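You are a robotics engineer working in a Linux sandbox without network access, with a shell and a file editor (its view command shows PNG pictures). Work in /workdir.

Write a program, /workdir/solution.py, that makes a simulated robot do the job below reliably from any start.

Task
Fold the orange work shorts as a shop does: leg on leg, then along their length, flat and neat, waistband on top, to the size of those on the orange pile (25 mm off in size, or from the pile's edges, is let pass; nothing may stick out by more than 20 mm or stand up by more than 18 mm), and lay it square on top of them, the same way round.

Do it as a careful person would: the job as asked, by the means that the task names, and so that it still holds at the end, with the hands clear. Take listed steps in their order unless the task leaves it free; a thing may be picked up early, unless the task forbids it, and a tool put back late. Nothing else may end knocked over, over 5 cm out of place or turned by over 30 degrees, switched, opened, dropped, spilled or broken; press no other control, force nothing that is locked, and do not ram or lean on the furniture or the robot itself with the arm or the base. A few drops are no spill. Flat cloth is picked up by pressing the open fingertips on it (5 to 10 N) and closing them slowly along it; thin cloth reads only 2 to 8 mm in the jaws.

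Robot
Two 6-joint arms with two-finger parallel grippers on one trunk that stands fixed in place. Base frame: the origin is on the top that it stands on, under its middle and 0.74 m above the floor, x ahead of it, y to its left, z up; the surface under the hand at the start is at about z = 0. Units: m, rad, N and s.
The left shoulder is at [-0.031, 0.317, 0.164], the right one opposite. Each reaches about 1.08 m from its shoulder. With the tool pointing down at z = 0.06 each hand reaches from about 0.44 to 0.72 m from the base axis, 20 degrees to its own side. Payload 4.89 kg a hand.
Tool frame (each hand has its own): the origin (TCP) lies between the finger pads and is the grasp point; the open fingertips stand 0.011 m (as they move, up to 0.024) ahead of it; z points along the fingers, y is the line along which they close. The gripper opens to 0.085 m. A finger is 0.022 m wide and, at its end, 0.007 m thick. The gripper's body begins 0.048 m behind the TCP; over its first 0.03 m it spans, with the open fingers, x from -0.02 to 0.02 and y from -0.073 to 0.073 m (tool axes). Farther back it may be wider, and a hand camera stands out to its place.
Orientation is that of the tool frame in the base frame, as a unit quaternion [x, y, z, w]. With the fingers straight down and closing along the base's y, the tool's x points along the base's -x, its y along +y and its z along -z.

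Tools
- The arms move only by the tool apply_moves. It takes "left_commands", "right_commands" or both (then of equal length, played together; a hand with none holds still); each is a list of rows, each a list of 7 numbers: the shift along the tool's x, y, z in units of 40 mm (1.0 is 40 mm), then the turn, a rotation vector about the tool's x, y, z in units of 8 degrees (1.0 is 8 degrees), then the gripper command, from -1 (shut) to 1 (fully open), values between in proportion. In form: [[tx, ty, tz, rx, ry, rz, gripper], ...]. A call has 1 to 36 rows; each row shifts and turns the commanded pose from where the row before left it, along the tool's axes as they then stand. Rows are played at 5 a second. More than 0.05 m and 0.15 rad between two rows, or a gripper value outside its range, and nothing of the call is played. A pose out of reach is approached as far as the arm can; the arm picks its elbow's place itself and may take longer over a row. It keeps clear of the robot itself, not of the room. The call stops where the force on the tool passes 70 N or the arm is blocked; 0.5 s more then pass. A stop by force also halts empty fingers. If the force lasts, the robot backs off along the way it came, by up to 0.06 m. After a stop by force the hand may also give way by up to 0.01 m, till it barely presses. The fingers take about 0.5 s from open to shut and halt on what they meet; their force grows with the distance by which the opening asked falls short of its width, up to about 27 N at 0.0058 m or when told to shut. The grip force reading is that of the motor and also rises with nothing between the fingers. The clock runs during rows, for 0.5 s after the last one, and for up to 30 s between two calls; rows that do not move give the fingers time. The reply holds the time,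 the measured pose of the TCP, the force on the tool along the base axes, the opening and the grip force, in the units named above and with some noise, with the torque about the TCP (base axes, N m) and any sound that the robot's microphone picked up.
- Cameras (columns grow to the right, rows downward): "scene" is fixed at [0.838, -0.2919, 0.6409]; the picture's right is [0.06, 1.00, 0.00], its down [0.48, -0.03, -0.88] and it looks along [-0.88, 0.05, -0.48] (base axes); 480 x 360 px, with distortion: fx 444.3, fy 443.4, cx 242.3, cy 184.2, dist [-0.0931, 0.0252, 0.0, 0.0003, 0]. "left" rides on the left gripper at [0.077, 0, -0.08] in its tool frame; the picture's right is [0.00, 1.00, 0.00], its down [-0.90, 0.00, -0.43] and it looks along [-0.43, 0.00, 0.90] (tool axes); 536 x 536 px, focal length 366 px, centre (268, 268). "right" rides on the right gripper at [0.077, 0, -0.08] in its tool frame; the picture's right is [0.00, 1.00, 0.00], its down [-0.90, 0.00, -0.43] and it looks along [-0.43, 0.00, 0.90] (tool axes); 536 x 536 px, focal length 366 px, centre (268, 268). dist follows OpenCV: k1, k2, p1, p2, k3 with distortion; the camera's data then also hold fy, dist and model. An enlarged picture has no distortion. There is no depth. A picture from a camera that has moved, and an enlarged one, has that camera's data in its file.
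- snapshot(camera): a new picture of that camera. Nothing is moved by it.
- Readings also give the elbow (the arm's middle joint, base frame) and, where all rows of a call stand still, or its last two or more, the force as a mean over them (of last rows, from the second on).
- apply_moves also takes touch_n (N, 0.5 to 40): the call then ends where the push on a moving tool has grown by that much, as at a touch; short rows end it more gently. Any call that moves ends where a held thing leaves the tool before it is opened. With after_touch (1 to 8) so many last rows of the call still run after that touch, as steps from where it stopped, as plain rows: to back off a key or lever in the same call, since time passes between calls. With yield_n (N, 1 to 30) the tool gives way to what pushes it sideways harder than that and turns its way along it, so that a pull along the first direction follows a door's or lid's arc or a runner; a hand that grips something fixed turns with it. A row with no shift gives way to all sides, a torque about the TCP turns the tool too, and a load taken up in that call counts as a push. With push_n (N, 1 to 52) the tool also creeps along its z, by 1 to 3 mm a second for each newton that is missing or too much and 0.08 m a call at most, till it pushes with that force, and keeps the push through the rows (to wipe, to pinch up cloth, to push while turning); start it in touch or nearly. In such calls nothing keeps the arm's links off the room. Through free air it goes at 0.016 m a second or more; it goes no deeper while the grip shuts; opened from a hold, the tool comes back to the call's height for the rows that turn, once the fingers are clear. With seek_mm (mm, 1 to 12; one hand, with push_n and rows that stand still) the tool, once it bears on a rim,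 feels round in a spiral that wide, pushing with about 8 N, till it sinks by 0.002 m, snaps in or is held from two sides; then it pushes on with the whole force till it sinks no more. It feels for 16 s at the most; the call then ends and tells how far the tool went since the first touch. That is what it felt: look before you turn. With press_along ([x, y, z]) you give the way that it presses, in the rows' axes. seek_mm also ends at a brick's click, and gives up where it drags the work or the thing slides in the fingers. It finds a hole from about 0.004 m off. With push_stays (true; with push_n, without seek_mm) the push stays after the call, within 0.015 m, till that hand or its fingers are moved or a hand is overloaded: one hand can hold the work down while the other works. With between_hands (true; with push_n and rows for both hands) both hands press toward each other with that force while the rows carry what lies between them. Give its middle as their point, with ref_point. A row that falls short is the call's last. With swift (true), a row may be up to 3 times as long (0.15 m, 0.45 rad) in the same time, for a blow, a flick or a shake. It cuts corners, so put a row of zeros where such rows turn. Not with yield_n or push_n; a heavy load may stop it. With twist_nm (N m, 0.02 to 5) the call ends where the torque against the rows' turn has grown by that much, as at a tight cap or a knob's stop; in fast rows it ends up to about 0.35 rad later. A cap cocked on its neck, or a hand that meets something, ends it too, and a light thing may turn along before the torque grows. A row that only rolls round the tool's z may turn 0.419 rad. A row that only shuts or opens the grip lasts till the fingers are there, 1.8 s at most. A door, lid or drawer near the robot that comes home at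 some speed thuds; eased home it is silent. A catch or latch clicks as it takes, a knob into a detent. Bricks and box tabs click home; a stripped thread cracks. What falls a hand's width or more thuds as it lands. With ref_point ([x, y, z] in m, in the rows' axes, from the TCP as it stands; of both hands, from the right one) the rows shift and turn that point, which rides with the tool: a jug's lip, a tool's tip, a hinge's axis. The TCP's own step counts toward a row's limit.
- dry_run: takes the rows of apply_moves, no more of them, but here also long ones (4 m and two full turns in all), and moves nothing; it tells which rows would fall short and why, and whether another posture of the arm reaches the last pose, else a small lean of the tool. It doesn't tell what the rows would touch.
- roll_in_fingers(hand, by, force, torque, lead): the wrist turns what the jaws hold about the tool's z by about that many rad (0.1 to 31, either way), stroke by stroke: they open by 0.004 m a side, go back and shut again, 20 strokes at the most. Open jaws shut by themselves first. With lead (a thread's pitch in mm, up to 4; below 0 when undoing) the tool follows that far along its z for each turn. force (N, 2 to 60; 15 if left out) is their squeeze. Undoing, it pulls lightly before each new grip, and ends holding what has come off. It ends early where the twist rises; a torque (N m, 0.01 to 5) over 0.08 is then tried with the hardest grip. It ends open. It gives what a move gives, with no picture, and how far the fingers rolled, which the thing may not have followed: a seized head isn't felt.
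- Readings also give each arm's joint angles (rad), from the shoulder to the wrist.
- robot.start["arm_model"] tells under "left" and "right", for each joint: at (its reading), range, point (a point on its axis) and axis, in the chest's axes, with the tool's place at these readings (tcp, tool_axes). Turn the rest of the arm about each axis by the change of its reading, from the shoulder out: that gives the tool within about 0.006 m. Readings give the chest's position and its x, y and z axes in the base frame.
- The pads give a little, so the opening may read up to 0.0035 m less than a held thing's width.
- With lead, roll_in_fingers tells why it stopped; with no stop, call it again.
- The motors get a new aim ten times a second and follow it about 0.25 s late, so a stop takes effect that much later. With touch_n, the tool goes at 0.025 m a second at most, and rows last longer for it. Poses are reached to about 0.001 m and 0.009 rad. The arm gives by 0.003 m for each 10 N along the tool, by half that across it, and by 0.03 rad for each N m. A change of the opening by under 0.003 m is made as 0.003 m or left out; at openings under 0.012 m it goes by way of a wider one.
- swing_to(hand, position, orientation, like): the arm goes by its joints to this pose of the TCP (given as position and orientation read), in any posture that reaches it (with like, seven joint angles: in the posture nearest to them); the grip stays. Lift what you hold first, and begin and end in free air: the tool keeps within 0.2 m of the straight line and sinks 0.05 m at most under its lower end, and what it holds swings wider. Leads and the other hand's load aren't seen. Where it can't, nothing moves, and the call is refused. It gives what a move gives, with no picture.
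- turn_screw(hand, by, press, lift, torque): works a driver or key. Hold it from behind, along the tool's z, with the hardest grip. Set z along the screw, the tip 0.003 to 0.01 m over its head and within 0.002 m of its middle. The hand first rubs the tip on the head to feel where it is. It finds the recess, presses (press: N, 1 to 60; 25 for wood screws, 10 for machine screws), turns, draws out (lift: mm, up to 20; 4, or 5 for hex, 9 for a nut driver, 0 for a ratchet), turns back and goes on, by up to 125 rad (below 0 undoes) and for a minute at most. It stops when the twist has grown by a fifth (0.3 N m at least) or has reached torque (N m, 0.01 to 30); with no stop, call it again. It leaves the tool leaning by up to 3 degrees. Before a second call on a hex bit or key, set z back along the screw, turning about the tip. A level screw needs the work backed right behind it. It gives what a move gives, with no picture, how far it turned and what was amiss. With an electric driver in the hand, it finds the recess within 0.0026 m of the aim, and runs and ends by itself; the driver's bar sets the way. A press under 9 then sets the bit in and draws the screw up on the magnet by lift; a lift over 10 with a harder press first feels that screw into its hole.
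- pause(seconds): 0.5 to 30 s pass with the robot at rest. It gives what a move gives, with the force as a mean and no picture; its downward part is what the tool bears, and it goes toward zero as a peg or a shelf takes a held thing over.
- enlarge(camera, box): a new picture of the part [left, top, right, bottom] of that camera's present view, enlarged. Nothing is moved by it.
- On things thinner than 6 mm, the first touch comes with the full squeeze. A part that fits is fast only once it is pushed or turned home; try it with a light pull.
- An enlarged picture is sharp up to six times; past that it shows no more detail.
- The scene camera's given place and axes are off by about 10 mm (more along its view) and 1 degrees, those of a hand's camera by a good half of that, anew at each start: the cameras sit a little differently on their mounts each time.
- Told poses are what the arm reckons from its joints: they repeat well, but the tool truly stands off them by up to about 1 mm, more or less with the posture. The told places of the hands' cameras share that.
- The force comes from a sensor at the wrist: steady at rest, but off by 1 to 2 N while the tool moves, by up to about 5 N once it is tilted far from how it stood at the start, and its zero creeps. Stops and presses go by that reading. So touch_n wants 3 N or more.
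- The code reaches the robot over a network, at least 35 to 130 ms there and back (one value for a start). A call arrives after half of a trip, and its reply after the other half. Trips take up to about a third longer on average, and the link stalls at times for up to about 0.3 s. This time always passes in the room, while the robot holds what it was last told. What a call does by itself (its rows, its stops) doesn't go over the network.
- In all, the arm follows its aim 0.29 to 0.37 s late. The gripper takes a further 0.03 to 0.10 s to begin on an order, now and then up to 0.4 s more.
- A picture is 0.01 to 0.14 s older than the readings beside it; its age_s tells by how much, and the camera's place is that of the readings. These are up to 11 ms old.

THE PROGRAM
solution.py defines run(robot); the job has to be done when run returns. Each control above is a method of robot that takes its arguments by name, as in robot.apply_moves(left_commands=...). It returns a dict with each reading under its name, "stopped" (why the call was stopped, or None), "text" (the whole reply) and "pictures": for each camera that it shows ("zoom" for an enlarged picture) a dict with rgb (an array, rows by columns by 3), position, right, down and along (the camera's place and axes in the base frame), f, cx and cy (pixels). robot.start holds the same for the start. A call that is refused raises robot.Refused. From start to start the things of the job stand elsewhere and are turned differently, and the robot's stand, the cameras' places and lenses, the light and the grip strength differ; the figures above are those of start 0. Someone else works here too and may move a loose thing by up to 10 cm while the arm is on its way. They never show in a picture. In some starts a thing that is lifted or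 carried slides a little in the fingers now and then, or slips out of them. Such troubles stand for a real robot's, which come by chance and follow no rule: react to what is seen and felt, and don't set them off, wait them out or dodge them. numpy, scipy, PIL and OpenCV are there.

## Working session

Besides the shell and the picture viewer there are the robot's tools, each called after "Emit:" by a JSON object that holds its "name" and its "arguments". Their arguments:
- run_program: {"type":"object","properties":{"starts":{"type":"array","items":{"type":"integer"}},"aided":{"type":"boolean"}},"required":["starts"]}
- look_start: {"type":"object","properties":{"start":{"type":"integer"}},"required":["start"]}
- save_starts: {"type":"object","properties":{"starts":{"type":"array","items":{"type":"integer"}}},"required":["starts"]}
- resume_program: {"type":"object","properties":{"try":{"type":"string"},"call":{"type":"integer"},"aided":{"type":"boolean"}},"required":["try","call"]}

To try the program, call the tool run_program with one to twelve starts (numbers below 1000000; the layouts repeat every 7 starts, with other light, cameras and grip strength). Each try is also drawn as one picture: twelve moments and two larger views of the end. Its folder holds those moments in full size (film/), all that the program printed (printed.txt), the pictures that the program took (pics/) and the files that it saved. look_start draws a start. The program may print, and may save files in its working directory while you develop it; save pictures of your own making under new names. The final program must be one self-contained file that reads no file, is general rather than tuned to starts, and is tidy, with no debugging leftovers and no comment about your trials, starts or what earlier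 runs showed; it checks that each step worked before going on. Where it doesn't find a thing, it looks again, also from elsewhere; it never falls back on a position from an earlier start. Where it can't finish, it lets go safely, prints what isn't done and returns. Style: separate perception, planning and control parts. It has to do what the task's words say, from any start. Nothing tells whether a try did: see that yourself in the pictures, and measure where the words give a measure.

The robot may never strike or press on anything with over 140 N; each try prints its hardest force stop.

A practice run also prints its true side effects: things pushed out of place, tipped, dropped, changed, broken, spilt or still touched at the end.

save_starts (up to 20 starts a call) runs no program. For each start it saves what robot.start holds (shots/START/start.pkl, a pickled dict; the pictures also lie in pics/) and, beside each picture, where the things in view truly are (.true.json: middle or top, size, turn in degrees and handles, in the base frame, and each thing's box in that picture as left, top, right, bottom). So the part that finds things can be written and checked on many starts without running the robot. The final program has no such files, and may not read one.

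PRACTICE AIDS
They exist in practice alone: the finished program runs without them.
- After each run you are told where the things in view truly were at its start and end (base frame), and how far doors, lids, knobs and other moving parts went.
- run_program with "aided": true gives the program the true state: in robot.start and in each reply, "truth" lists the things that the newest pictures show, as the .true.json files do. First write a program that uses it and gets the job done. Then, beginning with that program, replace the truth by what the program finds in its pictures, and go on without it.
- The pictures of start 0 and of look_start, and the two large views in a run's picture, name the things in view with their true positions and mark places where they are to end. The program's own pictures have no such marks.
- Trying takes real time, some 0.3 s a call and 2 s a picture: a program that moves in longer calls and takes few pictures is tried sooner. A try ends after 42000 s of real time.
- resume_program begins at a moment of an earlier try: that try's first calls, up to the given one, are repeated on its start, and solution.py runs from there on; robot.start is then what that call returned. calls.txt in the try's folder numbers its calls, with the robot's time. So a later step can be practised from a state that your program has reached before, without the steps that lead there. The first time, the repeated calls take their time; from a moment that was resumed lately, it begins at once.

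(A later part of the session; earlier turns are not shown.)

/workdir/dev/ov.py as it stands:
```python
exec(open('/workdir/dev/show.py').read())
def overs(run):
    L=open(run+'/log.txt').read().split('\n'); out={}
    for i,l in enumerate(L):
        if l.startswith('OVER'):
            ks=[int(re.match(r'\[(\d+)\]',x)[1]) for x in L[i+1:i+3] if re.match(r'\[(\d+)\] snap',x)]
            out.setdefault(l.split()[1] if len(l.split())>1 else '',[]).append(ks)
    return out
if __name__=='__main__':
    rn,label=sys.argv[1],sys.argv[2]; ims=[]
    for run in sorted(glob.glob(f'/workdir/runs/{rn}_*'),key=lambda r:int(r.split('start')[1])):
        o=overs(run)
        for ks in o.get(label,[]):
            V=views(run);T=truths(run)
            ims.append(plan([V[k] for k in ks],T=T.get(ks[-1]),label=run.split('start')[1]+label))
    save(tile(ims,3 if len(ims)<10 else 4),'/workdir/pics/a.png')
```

View /workdir/start0/pics/000_scene.png

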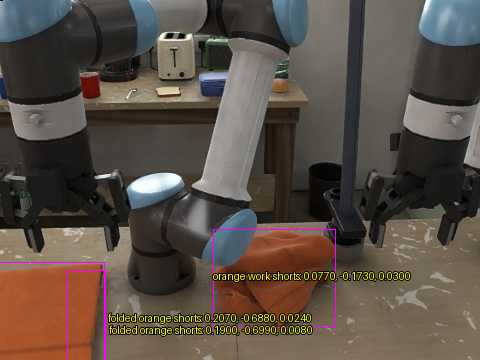

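```bash
cd /workdir; cut -c1-230 runs/016_start79/log.txt
```

```text
[1] t=1.1 (2 rows 1.1s, real 4) | l [ 0.384 -0.052  0.421] F[0.1, -0.3, -0.5] g85.2 | r [ 0.413 -0.46   0.421] F[-0.6, 0.0, -0.4] g85.2  
[2] t=3.3 (7 rows 2.2s, real 6) | l [0.35  0.2   0.301] F[0.7, -0.7, 0.0] g85.2 | r [ 0.251 -0.62   0.481] F[0.1, 0.4, -0.1] g85.2  
[3] snap left H [[0.02, -0.175, 0.001], [0.109, -0.068, 0.002]] W [[0.053, -0.143, 0.029], [0.187, -0.122, 0.002]] C [0.156, -0.108, 0.002] top 0.094
[4] snap right H [[0.02, -0.175, 0.001], [0.109, -0.068, 0.002]] W [[0.053, -0.143, 0.029], [0.187, -0.122, 0.002]] C [0.156, -0.108, 0.002] top 0.094
[5] t=5.7 (7 rows 2.4s, real 7) | l [0.331 0.22  0.252] F[0.2, -0.5, 0.8] g85.2 | r [ 0.359 -0.299  0.272] F[0.1, 0.0, 0.3] g85.2  
[6] snap left H [[0.02, -0.175, 0.001], [0.109, -0.068, 0.002]] W [[0.053, -0.143, 0.029], [0.187, -0.122, 0.002]] C [0.156, -0.108, 0.002] top 0.094
[7] snap right H [[0.02, -0.175, 0.001], [0.109, -0.068, 0.002]] W [[0.053, -0.143, 0.029], [0.187, -0.122, 0.002]] C [0.156, -0.108, 0.002] top 0.094
[8] t=8.2 (7 rows 2.5s, real 7) | l [0.329 0.22  0.5  ] F[0.2, -0.5, -0.4] g85.2 | r [ 0.33  -0.221  0.502] F[0.0, -0.5, -0.4] g85.2  
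[9] snap left H [[0.02, -0.175, 0.001], [0.109, -0.068, 0.002]] W [[0.053, -0.143, 0.029], [0.187, -0.122, 0.002]] C [0.156, -0.108, 0.002] top 0.094
[10] snap right H [[0.02, -0.175, 0.001], [0.109, -0.068, 0.002]] W [[0.053, -0.143, 0.029], [0.187, -0.122, 0.002]] C [0.156, -0.108, 0.002] top 0.094
calib 201
WAIST None None 0.0
GRASP [ 0.174 -0.154] 0.05064
[11] t=10.5 (2 rows 2.3s, real 6) | l [0.36  0.301 0.431] F[0.4, -0.7, -0.3] g85.2 | r [ 0.331 -0.221  0.502] F[0.1, -0.3, -0.4] g85.2  
[12] t=14.3 (15 rows 3.8s, real 92) | l [0.36  0.301 0.431] F[0.0, -0.6, 0.0] g85.2 | r [ 0.173 -0.155  0.029] F[-3.6, -0.8, 17.2] g18.3  
[13] t=18.9 (19 rows 4.6s, real 168) | l [ 0.358 -0.001  0.361] F[-0.1, 0.0, 0.1] g85.2 | r [ 0.41  -0.56   0.222] F[-0.1, 0.9, -1.2] g8.7  
[14] snap left H [[0.424, -0.362, 0.005], [0.428, -0.148, 0.016]] W [[0.456, -0.435, 0.062], [0.428, -0.531, 0.189]] C [0.437, -0.509, 0.203] top 0.233
TIP [ 0.427 -0.153] -95 H1 0.017
[15] t=22.7 (14 rows 3.8s, real 163) | l [ 0.426 -0.178  0.027] F[-0.4, 0.4, 7.4] g4.8 | r [ 0.41  -0.559  0.222] F[0.1, 0.9, -1.1] g8.7  
[16] t=28.1 (23 rows 5.4s, real 200) | l [0.377 0.699 0.263] F[0.1, -1.3, -0.9] g3.6 | r [0.361 0.    0.361] F[-0.5, 0.0, 0.2] g84.9  
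[17] snap right H [[0.241, 0.14, 0.015], [0.387, 0.723, 0.255]] W [[0.281, 0.401, 0.005], [0.285, 0.217, 0.002]] C [0.443, 0.322, 0.003] top 0.266
TIP [0.29  0.143] 88 H0 0.051
[18] t=31.8 (14 rows 3.7s, real 123) | l [0.378 0.699 0.263] F[-0.1, -1.2, -0.7] g3.6 | r [0.291 0.169 0.028] F[-1.2, -0.3, 10.5] g5.1  
[19] t=34.5 (10 rows 2.7s, real 92) | l [0.491 0.27  0.544] F[0.0, -0.3, -0.7] g3.6 | r [ 0.493 -0.268  0.541] F[-0.1, 0.8, -1.5] g3.9  
[20] t=37.2 (2 rows 2.7s, real 76) | l [0.49  0.315 0.543] F[0.2, -2.6, -1.3] g3.6 | r [ 0.49  -0.315  0.544] F[0.3, 2.2, -1.4] g3.9  
SPAN 0.63
[21] t=41.0 (15 rows 3.8s, real 108) | l [0.171 0.2   0.26 ] F[-0.2, -0.6, -0.6] g85.2 | r [ 0.171 -0.199  0.26 ] F[-0.3, 0.2, 0.1] g84.9  
[22] t=42.8 (5 rows 1.8s, real 18) | l [0.351 0.149 0.461] F[0.0, -0.2, -0.1] g85.2 | r [ 0.351 -0.15   0.459] F[-0.6, -0.1, 0.0] g84.9  
OVER HH
[23] snap left H [[0.108, -0.273, 0.002], [0.282, 0.234, 0.003]] W [[0.455, 0.159, 0.006], [0.454, -0.201, 0.02]] C [0.461, -0.025, 0.003] top 0.057
[24] snap right H [[0.108, -0.273, 0.002], [0.282, 0.234, 0.003]] W [[0.455, 0.159, 0.006], [0.454, -0.201, 0.02]] C [0.461, -0.025, 0.003] top 0.057
WAIST [ 0.461 -0.023] 179.81766493870362 1.0
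[25] t=47.2 (15 rows 4.4s, real 67) | l [0.435 0.157 0.028] F[-0.8, -3.1, 11.4] g4.5 | r [ 0.434 -0.196  0.027] F[-0.8, 2.2, 12.3] g3.3  
[26] t=49.8 (8 rows 2.6s, real 84) | l [0.453 0.16  0.549] F[0.0, -0.3, -1.9] g3.6 | r [ 0.453 -0.161  0.549] F[-0.5, 0.1, -1.2] g2.7  
[27] t=51.6 (2 rows 1.8s, real 49) | l [0.45  0.177 0.553] F[-0.1, -2.2, -1.1] g3.9 | r [ 0.449 -0.177  0.553] F[0.0, 2.3, -0.8] g2.7 stopped in row 2 (left hand): the force on the tool changed by as much 
SPAN 0.354
[28] t=54.1 (9 rows 2.5s, real 87) | l [0.45  0.176 0.554] F[-0.5, -2.2, -1.6] g3.9 | r [ 0.45  -0.177  0.554] F[-0.2, 1.6, -1.2] g2.7  
HANG
[29] snap left H [[0.442, -0.204, 0.101], [0.504, 0.248, 0.061]] W [[0.475, 0.173, 0.538], [0.47, -0.177, 0.544]] C [0.473, -0.008, 0.529] top 0.552
[30] snap right H [[0.416, -0.198, 0.101], [0.486, 0.24, 0.058]] W [[0.475, 0.173, 0.538], [0.47, -0.177, 0.544]] C [0.473, -0.008, 0.528] top 0.552
[31] t=58.0 (14 rows 3.9s, real 131) | l [0.134 0.162 0.041] F[0.8, -0.3, 2.7] g2.1 | r [ 0.136 -0.174  0.039] F[0.3, 1.3, 0.6] g2.7  
[32] t=60.5 (8 rows 2.5s, real 95) | l [0.125 0.176 0.105] F[-0.5, -0.3, -0.3] g39.6 | r [ 0.125 -0.185  0.105] F[-0.3, 0.1, -0.2] g39.9  
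LETGO
[33] snap left H [[0.457, -0.224, 0.001], [0.595, 0.235, -0.005]] W [[0.126, 0.163, 0.029], [0.061, -0.168, 0.024]] C [0.091, -0.007, 0.003] top 0.039
[34] snap right H [[0.457, -0.224, 0.001], [0.595, 0.235, -0.005]] W [[0.126, 0.163, 0.029], [0.062, -0.168, 0.026]] C [0.091, -0.007, 0.003] top 0.039
[35] t=63.2 (8 rows 2.7s, real 28) | l [0.322 0.148 0.46 ] F[-0.7, -0.8, -0.4] g85.2 | r [ 0.321 -0.15   0.461] F[-0.6, -0.1, -0.1] g85.2  
OVER flat
[36] snap left H [[0.457, -0.224, 0.001], [0.595, 0.235, -0.005]] W [[0.126, 0.163, 0.029], [0.062, -0.168, 0.025]] C [0.091, -0.007, 0.003] top 0.039
[37] snap right H [[0.457, -0.224, 0.001], [0.595, 0.235, -0.005]] W [[0.126, 0.163, 0.029], [0.062, -0.168, 0.025]] C [0.091, -0.007, 0.003] top 0.039
FLAT [0.089 0.004] -9.1 0.72 short [ 0.     0.014  0.008  0.004  0.032 -0.004  0.055 -0.01   0.078 -0.01 ] crotch [0.004 0.284]
WAIST [0.09  0.003] -9.65432759755845 0.9
[38] t=68.6 (16 rows 5.4s, real 100) | l [0.145 0.16  0.028] F[-2.0, -1.9, 4.9] g4.5 | r [ 0.088 -0.174  0.028] F[0.0, 2.9, 14.1] g2.7  
[39] t=72.2 (10 rows 3.6s, real 82) | l [0.451 0.155 0.548] F[-0.1, -0.5, -1.5] g4.5 | r [ 0.45  -0.157  0.55 ] F[-0.4, 0.4, -0.9] g2.7  
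[40] t=74.4 (2 rows 2.2s, real 42) | l [0.451 0.182 0.553] F[0.3, -3.1, -1.2] g4.5 | r [ 0.45  -0.181  0.553] F[-0.3, 3.2, -1.0] g3.3 stopped in row 2 (left hand): the force on the tool changed by as much 
SPAN 0.363
[41] t=77.0 (9 rows 2.6s, real 50) | l [0.451 0.182 0.554] F[-0.3, -4.1, -1.5] g4.5 | r [ 0.45  -0.181  0.553] F[-0.5, 3.6, -1.0] g3.3  
HANG
[42] snap left H [[0.498, -0.234, 0.091], [0.566, 0.235, 0.113]] W [[0.424, 0.183, 0.538], [0.425, -0.176, 0.525]] C [0.417, 0.016, 0.501] top 0.542
[43] snap right H [[0.476, -0.228, 0.089], [0.53, 0.242, 0.107]] W [[0.424, 0.183, 0.538], [0.425, -0.176, 0.525]] C [0.418, 0.016, 0.499] top 0.542
[44] t=81.7 (14 rows 4.7s, real 101) | l [0.136 0.17  0.04 ] F[0.2, -0.3, 0.6] g3.9 | r [ 0.135 -0.179  0.04 ] F[-0.5, 0.6, 0.1] g2.7  
[45] t=84.2 (8 rows 2.5s, real 48) | l [0.125 0.18  0.105] F[-0.5, 0.5, -0.6] g40.5 | r [ 0.124 -0.191  0.105] F[-0.1, 0.2, -0.5] g39.9  
LETGO
[46] snap left H [[0.554, -0.275, 0.013], [0.571, 0.312, 0.013]] W [[0.105, 0.178, 0.013], [0.107, -0.178, 0.011]] C [0.106, 0.007, 0.003] top 0.036
[47] snap right H [[0.554, -0.275, 0.013], [0.571, 0.312, 0.013]] W [[0.105, 0.178, 0.013], [0.107, -0.178, 0.011]] C [0.106, 0.007, 0.003] top 0.036
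[48] t=86.9 (8 rows 2.7s, real 8) | l [0.32  0.149 0.46 ] F[-0.4, 0.2, -0.4] g85.2 | r [ 0.321 -0.148  0.461] F[-0.8, 0.2, 0.3] g85.2  
OVER flat
[49] snap left H [[0.554, -0.275, 0.013], [0.571, 0.312, 0.013]] W [[0.105, 0.178, 0.013], [0.107, -0.178, 0.011]] C [0.106, 0.007, 0.003] top 0.036
[50] snap right H [[0.554, -0.275, 0.013], [0.571, 0.312, 0.013]] W [[0.105, 0.178, 0.013], [0.107, -0.178, 0.011]] C [0.106, 0.007, 0.003] top 0.036
FLAT [0.106 0.001] 1.6 0.9 short [ 0.003  0.004  0.005  0.003  0.01   0.002  0.004 -0.     0.012 -0.001] crotch [-0.003  0.288]
[51] t=92.4 (18 rows 5.5s, real 67) | l [ 0.491 -0.268  0.028] F[-0.5, -1.1, 4.5] g3.3 | r [ 0.142 -0.172  0.029] F[0.2, 2.2, 7.6] g9.3  
[52] t=96.6 (17 rows 4.2s, real 87) | l [0.477 0.285 0.034] F[1.6, -0.9, -0.5] g2.7 | r [0.133 0.137 0.035] F[0.8, -0.7, 4.2] g9.3  
[53] t=99.0 (8 rows 2.4s, real 38) | l [0.475 0.318 0.114] F[1.9, -1.0, -1.6] g39.9 | r [0.142 0.119 0.111] F[1.5, -0.3, 0.2] g39.9  
LETGO
[54] snap left H [[0.546, 0.28, 0.027], [0.57, 0.314, 0.014]] W [[0.103, 0.169, 0.011], [0.098, 0.153, 0.024]] C [0.104, -0.001, 0.006] top 0.041
[55] snap right H [[0.546, 0.28, 0.027], [0.57, 0.314, 0.014]] W [[0.103, 0.169, 0.011], [0.098, 0.153, 0.024]] C [0.104, -0.001, 0.006] top 0.041
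[56] t=101.9 (9 rows 2.9s, real 6) | l [0.351 0.28  0.46 ] F[0.3, -0.1, -0.4] g85.2 | r [ 0.351 -0.02   0.461] F[-0.6, 0.4, 0.1] g84.9  
OVER half
[57] snap left H [[0.546, 0.28, 0.027], [0.57, 0.314, 0.014]] W [[0.103, 0.169, 0.011], [0.098, 0.153, 0.024]] C [0.104, -0.001, 0.006] top 0.041
[58] snap right H [[0.546, 0.28, 0.027], [0.57, 0.314, 0.014]] W [[0.103, 0.169, 0.011], [0.098, 0.153, 0.024]] C [0.104, -0.001, 0.006] top 0.041
STRIP [ 0.103 -0.009] 1.517577328986802 [-0.001  0.247] [0.003 0.279] [0.016 0.3  ] [0.035 0.311]
HALF H,W,C [ 0.277  0.451  0.31   0.476  0.178  0.005  0.162 -0.     0.008  0.001] top 0.041 {}
[69] t=109.5 (22 rows 7.6s, real 77) | l [0.376 0.241 0.029] F[2.4, -2.3, 11.1] g6.3 | r [0.383 0.027 0.03 ] F[1.1, 0.8, 12.5] g7.2  
[70] t=113.5 (16 rows 4.0s, real 98) | l [0.494 0.301 0.339] F[-3.6, -0.3, -1.1] g6.0 | r [0.275 0.3   0.34 ] F[3.4, -0.3, -1.2] g6.9  
HANG
[71] snap left H [[0.518, 0.267, 0.157], [0.555, 0.293, 0.134]] W [[0.434, 0.326, 0.057], [0.416, 0.341, 0.056]] C [0.262, 0.327, 0.054] top 0.343
[72] snap right H [[0.518, 0.263, 0.158], [0.556, 0.29, 0.134]] W [[0.434, 0.315, 0.056], [0.416, 0.33, 0.055]] C [0.262, 0.318, 0.054] top 0.343
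SCENE cross
[73] snap scene H [[0.518, 0.262, 0.158], [0.556, 0.289, 0.134]] W [[0.434, 0.31, 0.056], [0.416, 0.324, 0.054]] C [0.262, 0.316, 0.054] top 0.343
[74] t=116.7 (10 rows 3.2s, real 72) | l [0.494 0.034 0.042] F[-5.7, 0.5, 2.9] g6.0 | r [0.274 0.036 0.043] F[5.6, 0.1, 1.9] g6.9  
[75] t=119.3 (8 rows 2.6s, real 48) | l [0.495 0.013 0.113] F[-1.5, -0.1, 0.0] g50.1 | r [0.274 0.009 0.112] F[1.0, -0.5, -0.1] g49.5  
LETGO
[76] snap left H [[0.531, 0.152, 0.005], [0.563, 0.177, 0.005]] W [[0.437, 0.299, 0.01], [0.414, 0.305, 0.022]] C [0.255, 0.299, 0.007] top 0.043
[77] snap right H [[0.531, 0.152, 0.005], [0.563, 0.177, 0.005]] W [[0.437, 0.299, 0.01], [0.414, 0.305, 0.022]] C [0.255, 0.299, 0.007] top 0.043
[78] t=122.1 (9 rows 2.8s, real 7) | l [0.381 0.32  0.461] F[0.4, -0.7, 0.3] g85.2 | r [0.379 0.02  0.461] F[-0.4, -0.3, 0.2] g85.2  
OVER packet
[79] snap left H [[0.531, 0.152, 0.005], [0.563, 0.177, 0.005]] W [[0.437, 0.299, 0.01], [0.414, 0.305, 0.022]] C [0.255, 0.299, 0.007] top 0.043
[80] snap right H [[0.531, 0.152, 0.005], [0.563, 0.177, 0.005]] W [[0.437, 0.299, 0.01], [0.414, 0.305, 0.022]] C [0.255, 0.299, 0.007] top 0.043
PACKET [0.25  0.303] -89.84922198091603 u -0.004584194653093129 0.3177252156348148 v -0.002438149452405712 0.2917345161564716
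FIRST H,W,C [ 0.281  0.152  0.313  0.127  0.187  0.005  0.164 -0.001  0.005  0.004] top 0.043 {}
[89] t=124.9 (1 rows 2.8s, real 4) | l [0.36  0.36  0.431] F[0.4, -0.7, 0.2] g85.2 | r [0.379 0.02  0.461] F[-0.4, -0.3, 0.3] g85.2  
[90] t=128.2 (13 rows 3.3s, real 11) | l [0.36  0.36  0.431] F[0.4, -0.2, 0.1] g85.2 | r [ 0.251 -0.62   0.461] F[0.4, 0.4, 0.3] g85.2  
[91] snap right H [[0.531, 0.152, 0.005], [0.563, 0.177, 0.005]] W [[0.437, 0.299, 0.01], [0.414, 0.305, 0.022]] C [0.255, 0.299, 0.007] top 0.043
PILE [ 0.132 -0.676] 8.159469069525812 0.92 ([0.135, -0.678, 0.024], 9.0)
[92] t=131.6 (11 rows 3.4s, real 12) | l [0.36  0.36  0.431] F[0.4, -0.4, 0.0] g85.2 | r [-0.035 -0.701  0.016] F[-0.5, 0.2, 0.6] g85.2  
[93] t=135.9 (13 rows 4.3s, real 21) | l [0.36  0.36  0.431] F[0.5, -0.4, 0.0] g85.2 | r [ 0.185 -0.661  0.113] F[0.3, -0.2, -0.1] g85.2  
[94] t=138.1 (7 rows 2.2s, real 7) | l [0.36  0.36  0.431] F[0.6, -0.6, -0.3] g85.2 | r [ 0.36  -0.62   0.462] F[0.1, 0.1, 0.2] g85.2  
[95] snap right H [[0.531, 0.152, 0.005], [0.563, 0.177, 0.005]] W [[0.437, 0.299, 0.01], [0.414, 0.305, 0.022]] C [0.255, 0.299, 0.007] top 0.043
PILE [ 0.353 -0.65 ] 6.140608006821481 0.97 ([0.356, -0.652, 0.024], 7.0)
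[96] t=141.0 (9 rows 2.9s, real 9) | l [0.36  0.36  0.431] F[-0.1, -1.0, 0.1] g85.2 | r [ 0.389 -0.837  0.018] F[0.5, 0.3, 0.4] g85.2  
[97] t=146.2 (18 rows 5.2s, real 26) | l [0.36  0.36  0.431] F[0.2, -0.9, 0.2] g85.2 | r [ 0.376 -0.378  0.111] F[0.1, 0.3, 0.1] g85.2  
[98] t=148.2 (6 rows 2.0s, real 6) | l [0.36  0.36  0.431] F[0.3, -0.8, 0.1] g85.2 | r [ 0.37  -0.147  0.461] F[-0.1, -0.1, 0.3] g85.2  
[99] snap right H [[0.531, 0.152, 0.005], [0.563, 0.177, 0.005]] W [[0.437, 0.299, 0.01], [0.414, 0.305, 0.022]] C [0.255, 0.299, 0.007] top 0.043
PILE [ 0.37  -0.188] -4.839786903302183 0.97 ([0.373, -0.192, 0.024], -4.0)
[100] t=153.5 (18 rows 5.3s, real 98) | l [0.282 0.029 0.031] F[0.7, -0.7, 13.4] g8.4 | r [0.508 0.031 0.032] F[-4.4, -3.3, 18.1] g9.6  
[101] t=157.4 (16 rows 3.9s, real 121) | l [ 0.513 -0.076  0.369] F[-0.9, -1.9, -1.3] g7.2 | r [ 0.494 -0.306  0.371] F[0.3, 2.4, -0.8] g6.3  
HANG
[102] snap left H [[0.466, -0.323, 0.201], [0.483, -0.357, 0.174]] W [[0.512, -0.239, 0.086], [0.532, -0.222, 0.086]] C [0.532, -0.063, 0.085] top 0.378
[103] snap right H [[0.476, -0.325, 0.2], [0.503, -0.358, 0.174]] W [[0.512, -0.239, 0.086], [0.532, -0.221, 0.086]] C [0.533, -0.063, 0.085] top 0.378
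SCENE second
[104] snap scene H [[0.481, -0.325, 0.2], [0.514, -0.357, 0.175]] W [[0.518, -0.24, 0.086], [0.537, -0.222, 0.087]] C [0.542, -0.064, 0.085] top 0.378
[105] t=160.6 (10 rows 3.2s, real 90) | l [ 0.25  -0.052  0.075] F[0.4, -4.5, 0.0] g7.2 | r [ 0.235 -0.276  0.079] F[0.2, 4.1, 1.7] g6.3  
[106] t=163.1 (8 rows 2.5s, real 61) | l [ 0.226 -0.051  0.144] F[-1.5, -1.2, -0.3] g49.5 | r [ 0.213 -0.276  0.143] F[-0.6, 1.3, -0.6] g49.5  
LETGO
[107] snap left H [[0.346, -0.318, 0.034], [0.374, -0.354, 0.031]] W [[0.498, -0.241, 0.045], [0.503, -0.221, 0.054]] C [0.52, -0.061, 0.04] top 0.063
[108] snap right H [[0.346, -0.318, 0.034], [0.374, -0.354, 0.031]] W [[0.498, -0.241, 0.045], [0.503, -0.221, 0.054]] C [0.52, -0.061, 0.04] top 0.063
[109] t=166.6 (12 rows 3.5s, real 10) | l [ 0.381 -0.04   0.46 ] F[-0.6, -0.3, -0.1] g83.7 | r [ 0.38  -0.338  0.462] F[-0.2, 0.0, -0.2] g82.8  
OVER placed
[110] snap left H [[0.346, -0.318, 0.034], [0.374, -0.354, 0.031]] W [[0.498, -0.241, 0.045], [0.503, -0.221, 0.054]] C [0.52, -0.061, 0.04] top 0.063
[111] snap right H [[0.346, -0.318, 0.034], [0.374, -0.354, 0.031]] W [[0.498, -0.241, 0.045], [0.503, -0.221, 0.054]] C [0.52, -0.061, 0.04] top 0.063
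PLACED H,W,C [ 0.285  0.147  0.319  0.116  0.195  0.002  0.175 -0.001  0.014 -0.004] top 0.063 {}
[120] t=170.0 (5 rows 3.4s, real 6) | l [0.36  0.42  0.362] F[0.0, -0.1, 0.1] g83.7 | r [ 0.379 -0.338  0.361] F[-0.3, 0.3, 0.4] g82.8  
[121] t=173.8 (15 rows 3.8s, real 11) | l [0.36  0.42  0.362] F[-0.3, -0.4, 0.2] g83.7 | r [0.386 0.003 0.02 ] F[-0.4, 0.6, 0.1] g82.8  
[122] t=178.4 (19 rows 4.6s, real 92) | l [0.36  0.42  0.362] F[-0.1, 0.0, 0.1] g83.7 | r [ 0.334 -0.469  0.117] F[-0.5, 0.4, -0.4] g82.8  
[123] t=180.4 (6 rows 2.0s, real 8) | l [0.361 0.42  0.362] F[-0.3, -0.3, 0.2] g83.7 | r [ 0.361 -0.62   0.461] F[-0.1, 0.3, 0.1] g82.8  
[124] snap right H [[0.318, -0.788, 0.034], [0.351, -0.824, 0.033]] W [[0.464, -0.7, 0.045], [0.468, -0.678, 0.054]] C [0.472, -0.519, 0.039] top 0.062
PILE [ 0.338 -0.657] -2.3276331176070926 0.58 ([0.336, -0.66, 0.024], 0.0)
[125] t=183.5 (10 rows 3.1s, real 9) | l [0.36  0.42  0.362] F[-0.1, -0.3, 0.2] g83.7 | r [ 0.508 -0.649  0.02 ] F[-0.3, 0.0, 0.5] g82.8  
[126] t=187.0 (13 rows 3.5s, real 49) | l [0.36  0.42  0.362] F[-0.1, -0.5, 0.0] g83.7 | r [ 0.299 -0.635  0.113] F[-0.2, 0.0, -0.4] g82.8  
[127] t=189.3 (8 rows 2.3s, real 7) | l [0.36  0.42  0.362] F[0.0, -0.5, 0.2] g83.7 | r [ 0.2  -0.62  0.46] F[-0.2, 0.2, -0.1] g82.8  
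[128] snap right H [[0.143, -0.807, 0.034], [0.182, -0.836, 0.033]] W [[0.27, -0.693, 0.044], [0.271, -0.672, 0.054]] C [0.246, -0.514, 0.039] top 0.062
PILE [ 0.138 -0.674] 8.29393811319187 0.57 ([0.137, -0.677, 0.024], 11.0)
OVER pile
[129] snap right H [[0.143, -0.807, 0.034], [0.182, -0.836, 0.033]] W [[0.27, -0.693, 0.044], [0.271, -0.672, 0.054]] C [0.246, -0.514, 0.039] top 0.062
SCENE end
[134] snap scene H [[0.143, -0.807, 0.034], [0.182, -0.836, 0.033]] W [[0.27, -0.693, 0.044], [0.271, -0.672, 0.054]] C [0.246, -0.514, 0.039] top 0.062
END {'name': 'orange work shorts', 'centre': [0.101, -0.663, 0.042], 'corners': [[0.187, -0.833, 0.044], [0.246, -0.509, 0.046], [-0.039, -0.549, 0.051], [0.018, -0.837, 0.04]], 'top_z': 0.062, 'own_corners': [[0.143, -0.807, 0.03
```

```bash
cd /workdir; grep -l "left the tool" runs/*/log.txt | tr '\n' ' '; echo; grep -h "left the tool" runs/01[0-6]*/log.txt | cut -c1-200 | head -20; for d in runs/016*; do echo "== $d"; grep -E '^(GRASP|TIP|SPAN|WAIST|FLAT|MISHAP)' $d/log.txt | cut -c1-130 | sed 's/  */ /g' | tr '\n' '|' | cut -c1-900; echo; done
```

```text
runs/010_start31/log.txt runs/010_start33/log.txt runs/013_start51/log.txt runs/015_start61/log.txt runs/016_start83/log.txt 
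[60] t=101.8 (8 rows 1.7s, real 36) | l [0.428 0.216 0.444] F[0.3, -0.1, -0.5] g0.0 | r [ 0.413 -0.1    0.351] F[0.4, 0.6, -2.1] g3.0 stopped in row 5 (left hand): the held thing left the tool; the co
[40] t=76.1 (3 rows 2.6s, real 67) | l [0.497 0.192 0.507] F[0.0, 0.3, 0.4] g0.0 | r [ 0.499 -0.274  0.644] F[0.3, -0.3, -1.6] g3.2 stopped in row 3 (left hand): the held thing left the tool; the comm
[15] t=26.1 (23 rows 4.2s, real 105) | l [0.355 0.382 0.477] F[0.7, -0.8, 1.0] g0.0 | r [ 0.371 -0.178  0.391] F[0.1, -0.6, -0.7] g84.8 stopped in row 18 (left hand): the held thing left the tool; the
[38] t=65.2 (17 rows 1.3s, real 34) | l [ 0.169 -0.004  0.183] F[0.3, -0.2, -1.5] g2.4 | r [0.552 0.025 0.18 ] F[-0.4, 0.4, 0.2] g0.0 stopped in row 4 (right hand): the held thing left the tool; the c
[40] t=73.2 (2 rows 2.0s, real 44) | l [0.45  0.196 0.553] F[-0.2, 0.4, -1.9] g4.8 | r [ 0.45  -0.196  0.554] F[0.2, 0.8, 0.2] g0.0 stopped in row 2 (right hand): the held thing left the tool; the com
== runs/016_start72
WAIST None None 0.0|GRASP [ 0.176 -0.154] 0.04978|TIP [ 0.412 -0.147] -92 H1 0.016|TIP [0.277 0.135] 72 H0 0.032|SPAN 0.619|WAIST [ 0.475 -0.023] 179.94855008180622 0.9857142857142858|SPAN 0.334|FLAT [ 0.08 -0.01] 1.4 0.86 short [ 0.011 -0.001 0.004 0.006 0.001 0.005 0.006 0.004 0.008 0.003] crotch [-0.003 0.284]|MISHAP the left hand fell short|

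== runs/016_start73
WAIST None None 0.0|GRASP [ 0.182 -0.162] 0.051067999999999995|TIP [ 0.425 -0.149] -95 H1 0.017|TIP [0.263 0.139] 84 H0 0.046|SPAN 0.63|WAIST [ 0.468 -0.01 ] -177.9847678111247 1.0|SPAN 0.351|FLAT [ 0.107 -0.002] 0.0 0.61 short [-0.02 -0.009 -0.02 -0.004 -0.009 0.003 -0.021 -0.007 -0.004 0.001] crotch [-0.004 0.237]|WAIST [ 0.109 -0.025] -0.056081087607168456 0.7285714285714285|SPAN 0.367|FLAT [ 0.129 -0.019] 5.7 0.49 short [-0.011 -0.039 -0.008 -0.015 0.002 -0.001 -0.004 -0.005 0.02 0.012] crotch [0.008 0.231]|WAIST [0.302 0.261] -75.54371594017573 0.5285714285714286|GRASP [ 0.42 -0.235] 0.186504|TIP [ 0.493 -0.051] -113 H1 0.134|TIP [0.415 0.303] 90 H0 0.093|SPAN 0.529|WAIST [ 0.072 -0.029] -12.533779597047442 0.6285714285714286|

== runs/016_start74
WAIST None None 0.0|GRASP [ 0.178 -0.156] 0.050428|TIP [ 0.45 -0.151] -92 H1 0.016|TIP [0.305 0.105] 86 H0 0.016|SPAN 0.63|WAIST [ 0.48 -0.007] -179.33120750578303 1.0|SPAN 0.336|FLAT [ 0.078 -0.009] 1.3 0.91 short [ 0.001 -0. 0.003 0.007 0.003 0.005 0.005 0.006 0.005 0.013] crotch [-0.002 0.284]|

== runs/016_start75
WAIST None None 0.0|GRASP [ 0.174 -0.156] 0.050595999999999995|TIP [ 0.407 -0.159] -93 H1 0.016|TIP [0.283 0.125] 64 H0 0.017|SPAN 0.63|WAIST [ 0.479 -0.008] 179.93061130706985 1.0|SPAN 0.352|FLAT [ 0.116 -0.011] -1.3 0.66 short [-0.004 -0.021 -0.004 -0.016 0.007 -0.007 -0.004 -0.016 0.005 -0.008] crotch [0.01 0.238]|WAIST [0.117 0.008] -1.5756788734521194 0.7571428571428571|SPAN 0.39|FLAT [0.122 0.011] -2.4 0.59 short [-0.043 -0. -0.035 0.002 -0.028 0.002 -0.028 -0.005 -0.02 -0.002] crotch [-0.027 0.231]|WAIST [0.302 0.247] -72.41634951560985 0.5571428571428572|GRASP [ 0.452 -0.278] 0.19277999999999998|TIP [ 0.37 -0.013] -106 H1 0.125|TIP [0.455 0.226] 95 H0 0.059|SPAN 0.542|WAIST [0.089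 0.05 ] 0.20418131464236922 0.6571428571428571|

== runs/016_start76
WAIST None None 0.0|GRASP [ 0.18 -0.16] 0.050476|TIP [ 0.411 -0.161] -91 H1 0.016|TIP [0.351 0.139] 99 H0 0.015|SPAN 0.63|WAIST [ 0.463 -0.014] 178.67093821899476 0.9428571428571428|SPAN 0.334|FLAT [ 0.085 -0.012] 1.1 0.85 short [0.006 0.001 0.003 0.005 0.001 0.003 0.003 0.002 0.004 0.001] crotch [-0.001 0.281]|MISHAP left is empty|

== runs/016_start77
WAIST None None 0.0|GRASP [ 0.174 -0.156] 0.050727999999999995|TIP [ 0.435 -0.163] -95 H1 0.017|TIP [0.264 0.123] 71 H0 0.038|SPAN 0.63|WAIST [ 0.462 -0.021] -178.72084477766964 0.9857142857142858|SPAN 0.344|FLAT [0.114 0.002] -2.4 0.67 short [-0.021 -0.007 -0.018 -0. -0.006 0.002 -0.016 -0.009 0.002 0. ] crotch [-0. 0.238]|WAIST [0.114 0.004] -2.146033243715806 0.7571428571428571|SPAN 0.356|FLAT [ 0.111 -0.004] 0.3 0.61 short [-0.016 0.001 -0.025 -0.001 -0.022 0.006 -0.028 -0.004 -0.019 -0.004] crotch [-0.009 0.239]|WAIST [ 0.111 -0. ] 0.47019997766949473 0.7428571428571429|SPAN 0.346|FLAT [ 0.111 -0.013] 1.6 0.67 short [-0.005 -0. -0.023 0.003 -0. 0.006 -0.002 -0.002 0.026 -0.005] crotch [-0.016 0.238]|

== runs/016_start78
WAIST None None 0.0|GRASP [ 0.18 -0.16] 0.050527999999999997|TIP [ 0.401 -0.147] -87 H1 0.017|TIP [0.355 0.113] 83 H0 0.032|SPAN 0.627|WAIST [ 0.449 -0.039] 177.76213842520895 1.0|SPAN 0.341|FLAT [ 0.08 -0.005] -0.3 0.88 short [0.006 0.001 0.004 0.006 0.005 0.003 0.01 0.002 0.015 0.004] crotch [-0.001 0.286]|

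== runs/016_start79
WAIST None None 0.0|GRASP [ 0.174 -0.154] 0.05064|TIP [ 0.427 -0.153] -95 H1 0.017|TIP [0.29 0.143] 88 H0 0.051|SPAN 0.63|WAIST [ 0.461 -0.023] 179.81766493870362 1.0|SPAN 0.354|FLAT [0.089 0.004] -9.1 0.72 short [ 0. 0.014 0.008 0.004 0.032 -0.004 0.055 -0.01 0.078 -0.01 ] crotch [0.004 0.284]|WAIST [0.09 0.003] -9.65432759755845 0.9|SPAN 0.363|FLAT [0.106 0.001] 1.6 0.9 short [ 0.003 0.004 0.005 0.003 0.01 0.002 0.004 -0. 0.012 -0.001] crotch [-0.003 0.288]|

== runs/016_start80
WAIST None None 0.0|GRASP [ 0.176 -0.156] 0.050159999999999996|TIP [ 0.445 -0.149] -97 H1 0.017|TIP [0.345 0.131] 82 H0 0.048|SPAN 0.63|WAIST [ 0.441 -0.031] 179.0315237329312 1.0|SPAN 0.338|FLAT [ 0.082 -0.008] 0.7 0.62 short [ 0.004 0.007 0.002 0.02 -0. 0.03 0.005 0.035 0.006 0.039] crotch [-0.004 0.284]|WAIST [ 0.082 -0.006] 0.2257933975390074 0.6571428571428571|GRASP [ 0.466 -0.26 ] 0.20735599999999998|TIP [ 0.398 -0.043] -114 H1 0.129|TIP [0.377 0.274] 94 W3 0.109|SPAN 0.539|WAIST [ 0.074 -0.051] -5.7030628084351065 0.5857142857142857|

== runs/016_start81
WAIST None None 0.0|GRASP [ 0.184 -0.164] 0.050356|TIP [ 0.432 -0.135] -102 H1 0.01|TIP [0.467 0.151] 105 H0 0.043|SPAN 0.63|WAIST [ 0.409 -0.031] 173.11457573968153 0.7428571428571429|SPAN 0.33|FLAT [ 0.11 -0.011] -0.5 0.93 short [-0.001 -0.004 -0.002 -0.002 0.001 0.004 -0.01 -0.01 0.002 -0.001] crotch [-0.005 0.238|WAIST [ 0.11 -0.012] -0.38260038780944683 0.9142857142857143|MISHAP right is empty|WAIST [ 0.109 -0.011] 0.12201826222622003 0.8714285714285714|SPAN 0.352|FLAT [ 0.112 -0.009] -0.3 0.74 short [ 0.001 -0.009 0.005 0.013 0.003 0.015 -0.009 -0.005 0.005 -0.014] crotch [-0.002 0.24 |

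== runs/016_start82
WAIST None None 0.0|GRASP [ 0.174 -0.156] 0.050876|TIP [ 0.417 -0.157] -95 H1 0.016|TIP [0.275 0.127] 68 H0 0.024|SPAN 0.63|WAIST [0.112 0.144] -3.0348000926353507 0.6|GRASP [ 0.152 -0.266] 0.080112|TIP [ 0.352 -0.029] -93 H1 0.013|TIP [0.436 0.155] 107 H0 0.034|SPAN 0.63|WAIST [ 0.099 -0.083] -3.5288986550856407 0.5428571428571428|

== runs/016_start83
WAIST None None 0.0|GRASP [ 0.176 -0.156] 0.051028|TIP [ 0.428 -0.155] -91 H1 0.017|TIP [0.259 0.127] 81 H0 0.044|SPAN 0.616|WAIST [ 0.465 -0.029] 179.24380805382884 0.9857142857142858|SPAN 0.364|FLAT [0.115 0.008] -3.0 0.67 short [-0.03 -0.003 -0.028 -0.001 -0.018 0.005 -0.029 -0.006 -0.022 0.002] crotch [-0.011 0.242]|WAIST [ 0.114 -0.024] -2.5050170287127003 0.7571428571428571|SPAN 0.392|MISHAP right is empty|WAIST [0.293 0.108] 73.85752186004885 0.6142857142857143|GRASP [0.346 0.122] 0.056304|TIP [ 0.454 -0.169] -89 H1 0.016|TIP [0.35 0.133] 90 H0 0.018|SPAN 0.63|WAIST [ 0.26 -0.089] -168.09653488382003 0.5857142857142857|
```

```bash
cd /workdir; cat dev/show.py; python3 dev/ov.py 016 HH
```

```text
import sys,glob,re; sys.path.insert(0,'/workdir/dev')
import os
if os.path.exists('/workdir/pics/a.png'): os.remove('/workdir/pics/a.png')
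from viz import load,save,tile
import pickle,os,json
for f in ('head','move','see'): exec(open(f'/workdir/dev/{f}.py').read())
def views(run):
    try: E=pickle.load(open(run+'/errors.pkl','rb'))
    except Exception: E={h:np.zeros(6) for h in HANDS}
    out={}; hand='right'; gaps={}; g={h:OPEN for h in HANDS}
    for l in open(run+'/log.txt'):
        m=re.match(r'\[(\d+)\] t=.*?g([\d.]+) \|.*?g([\d.]+)',l)
        if m: g=dict(left=float(m[2])/1000,right=float(m[3])/1000)
        m=re.match(r'\[(\d+)\] snap',l)
        if m: gaps[int(m[1])]=g
    calls=[int(l.split()[0]) for l in open(run+'/calls.txt') if l.split()[-1] in('snapshot','enlarge')]
    calls=iter(calls)
    for f in sorted(glob.glob(run+'/pics/*.png'),key=lambda f:int(os.path.basename(f).split('_')[0])):
        k,cam=os.path.basename(f)[:-4].split('_'); k=int(k)
        if k==0: continue
        k=next(calls)
        if cam=='scene': out[k]=(f,cam,'right'); continue
        out[k]=(f,cam,hand:=(cam if cam!='zoom' else hand))
    class L(dict):
        def __getitem__(s,k):
            f,cam,hand=dict.__getitem__(s,k); p=load(f); v=View(p,hand,gaps.get(k,{hand:OPEN})[hand]).corrected(E[hand]); v.cam=cam; return v
        def cam(s,k): return dict.__getitem__(s,k)[1]
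    return L(out)
def truths(run):
    T={}
    for l in open(run+'/log.txt'):
        m=re.match(r'\[(\d+)\] snap \w+ H (\[.*\]) W (\[.*\]) C (\[.*\]) top',l)
        if m: T[int(m[1])]=np.array(eval(m[2])+eval(m[3])+[eval(m[4])])
    return T
G0=Grid(0.05,0.6,-0.42,0.42,0.002)
def plan(vs,grid=G0,z=0.005,T=None,label=''):
    acc=0;W=0
    for v in vs:
        d=np.hypot(grid.x-v.origin[0],grid.y-v.origin[1]); w=(grid.sample(v,(v.clear() if v.cam!='zoom' else np.ones((536,536),np.uint8))*255,z)==255)*np.exp(-d*40)*(v.f/366)**4+1e-30
        acc=acc+grid.sample(v,v.rgb,z)*w[...,None]; W=W+w
    im=np.ascontiguousarray((acc/W[...,None]).astype(np.uint8))
    for x in np.arange(-0.2,0.7,0.1):
        for y in np.arange(-1,0.7,0.1): cv2.circle(im,tuple(grid.cells((x,y)).round().astype(int)),1,(0,255,255) if abs(y)>0.01 else (255,255,255),-1)
    if T is not None:
        for p,n in zip(T,('H0','H1','W2','W3','C')):
            c=tuple(grid.cells(p).round().astype(int)); cv2.circle(im,c,2,(0,255,0),-1); cv2.putText(im,n+(f' {p[2]*100:.0f}' if p[2]>0.025 else ''),(c[0]+4,c[1]),0,0.4,(0,255,0),1)
    cv2.putText(im,label,(3,12),0,0.45,(255,255,0),1); return im
```

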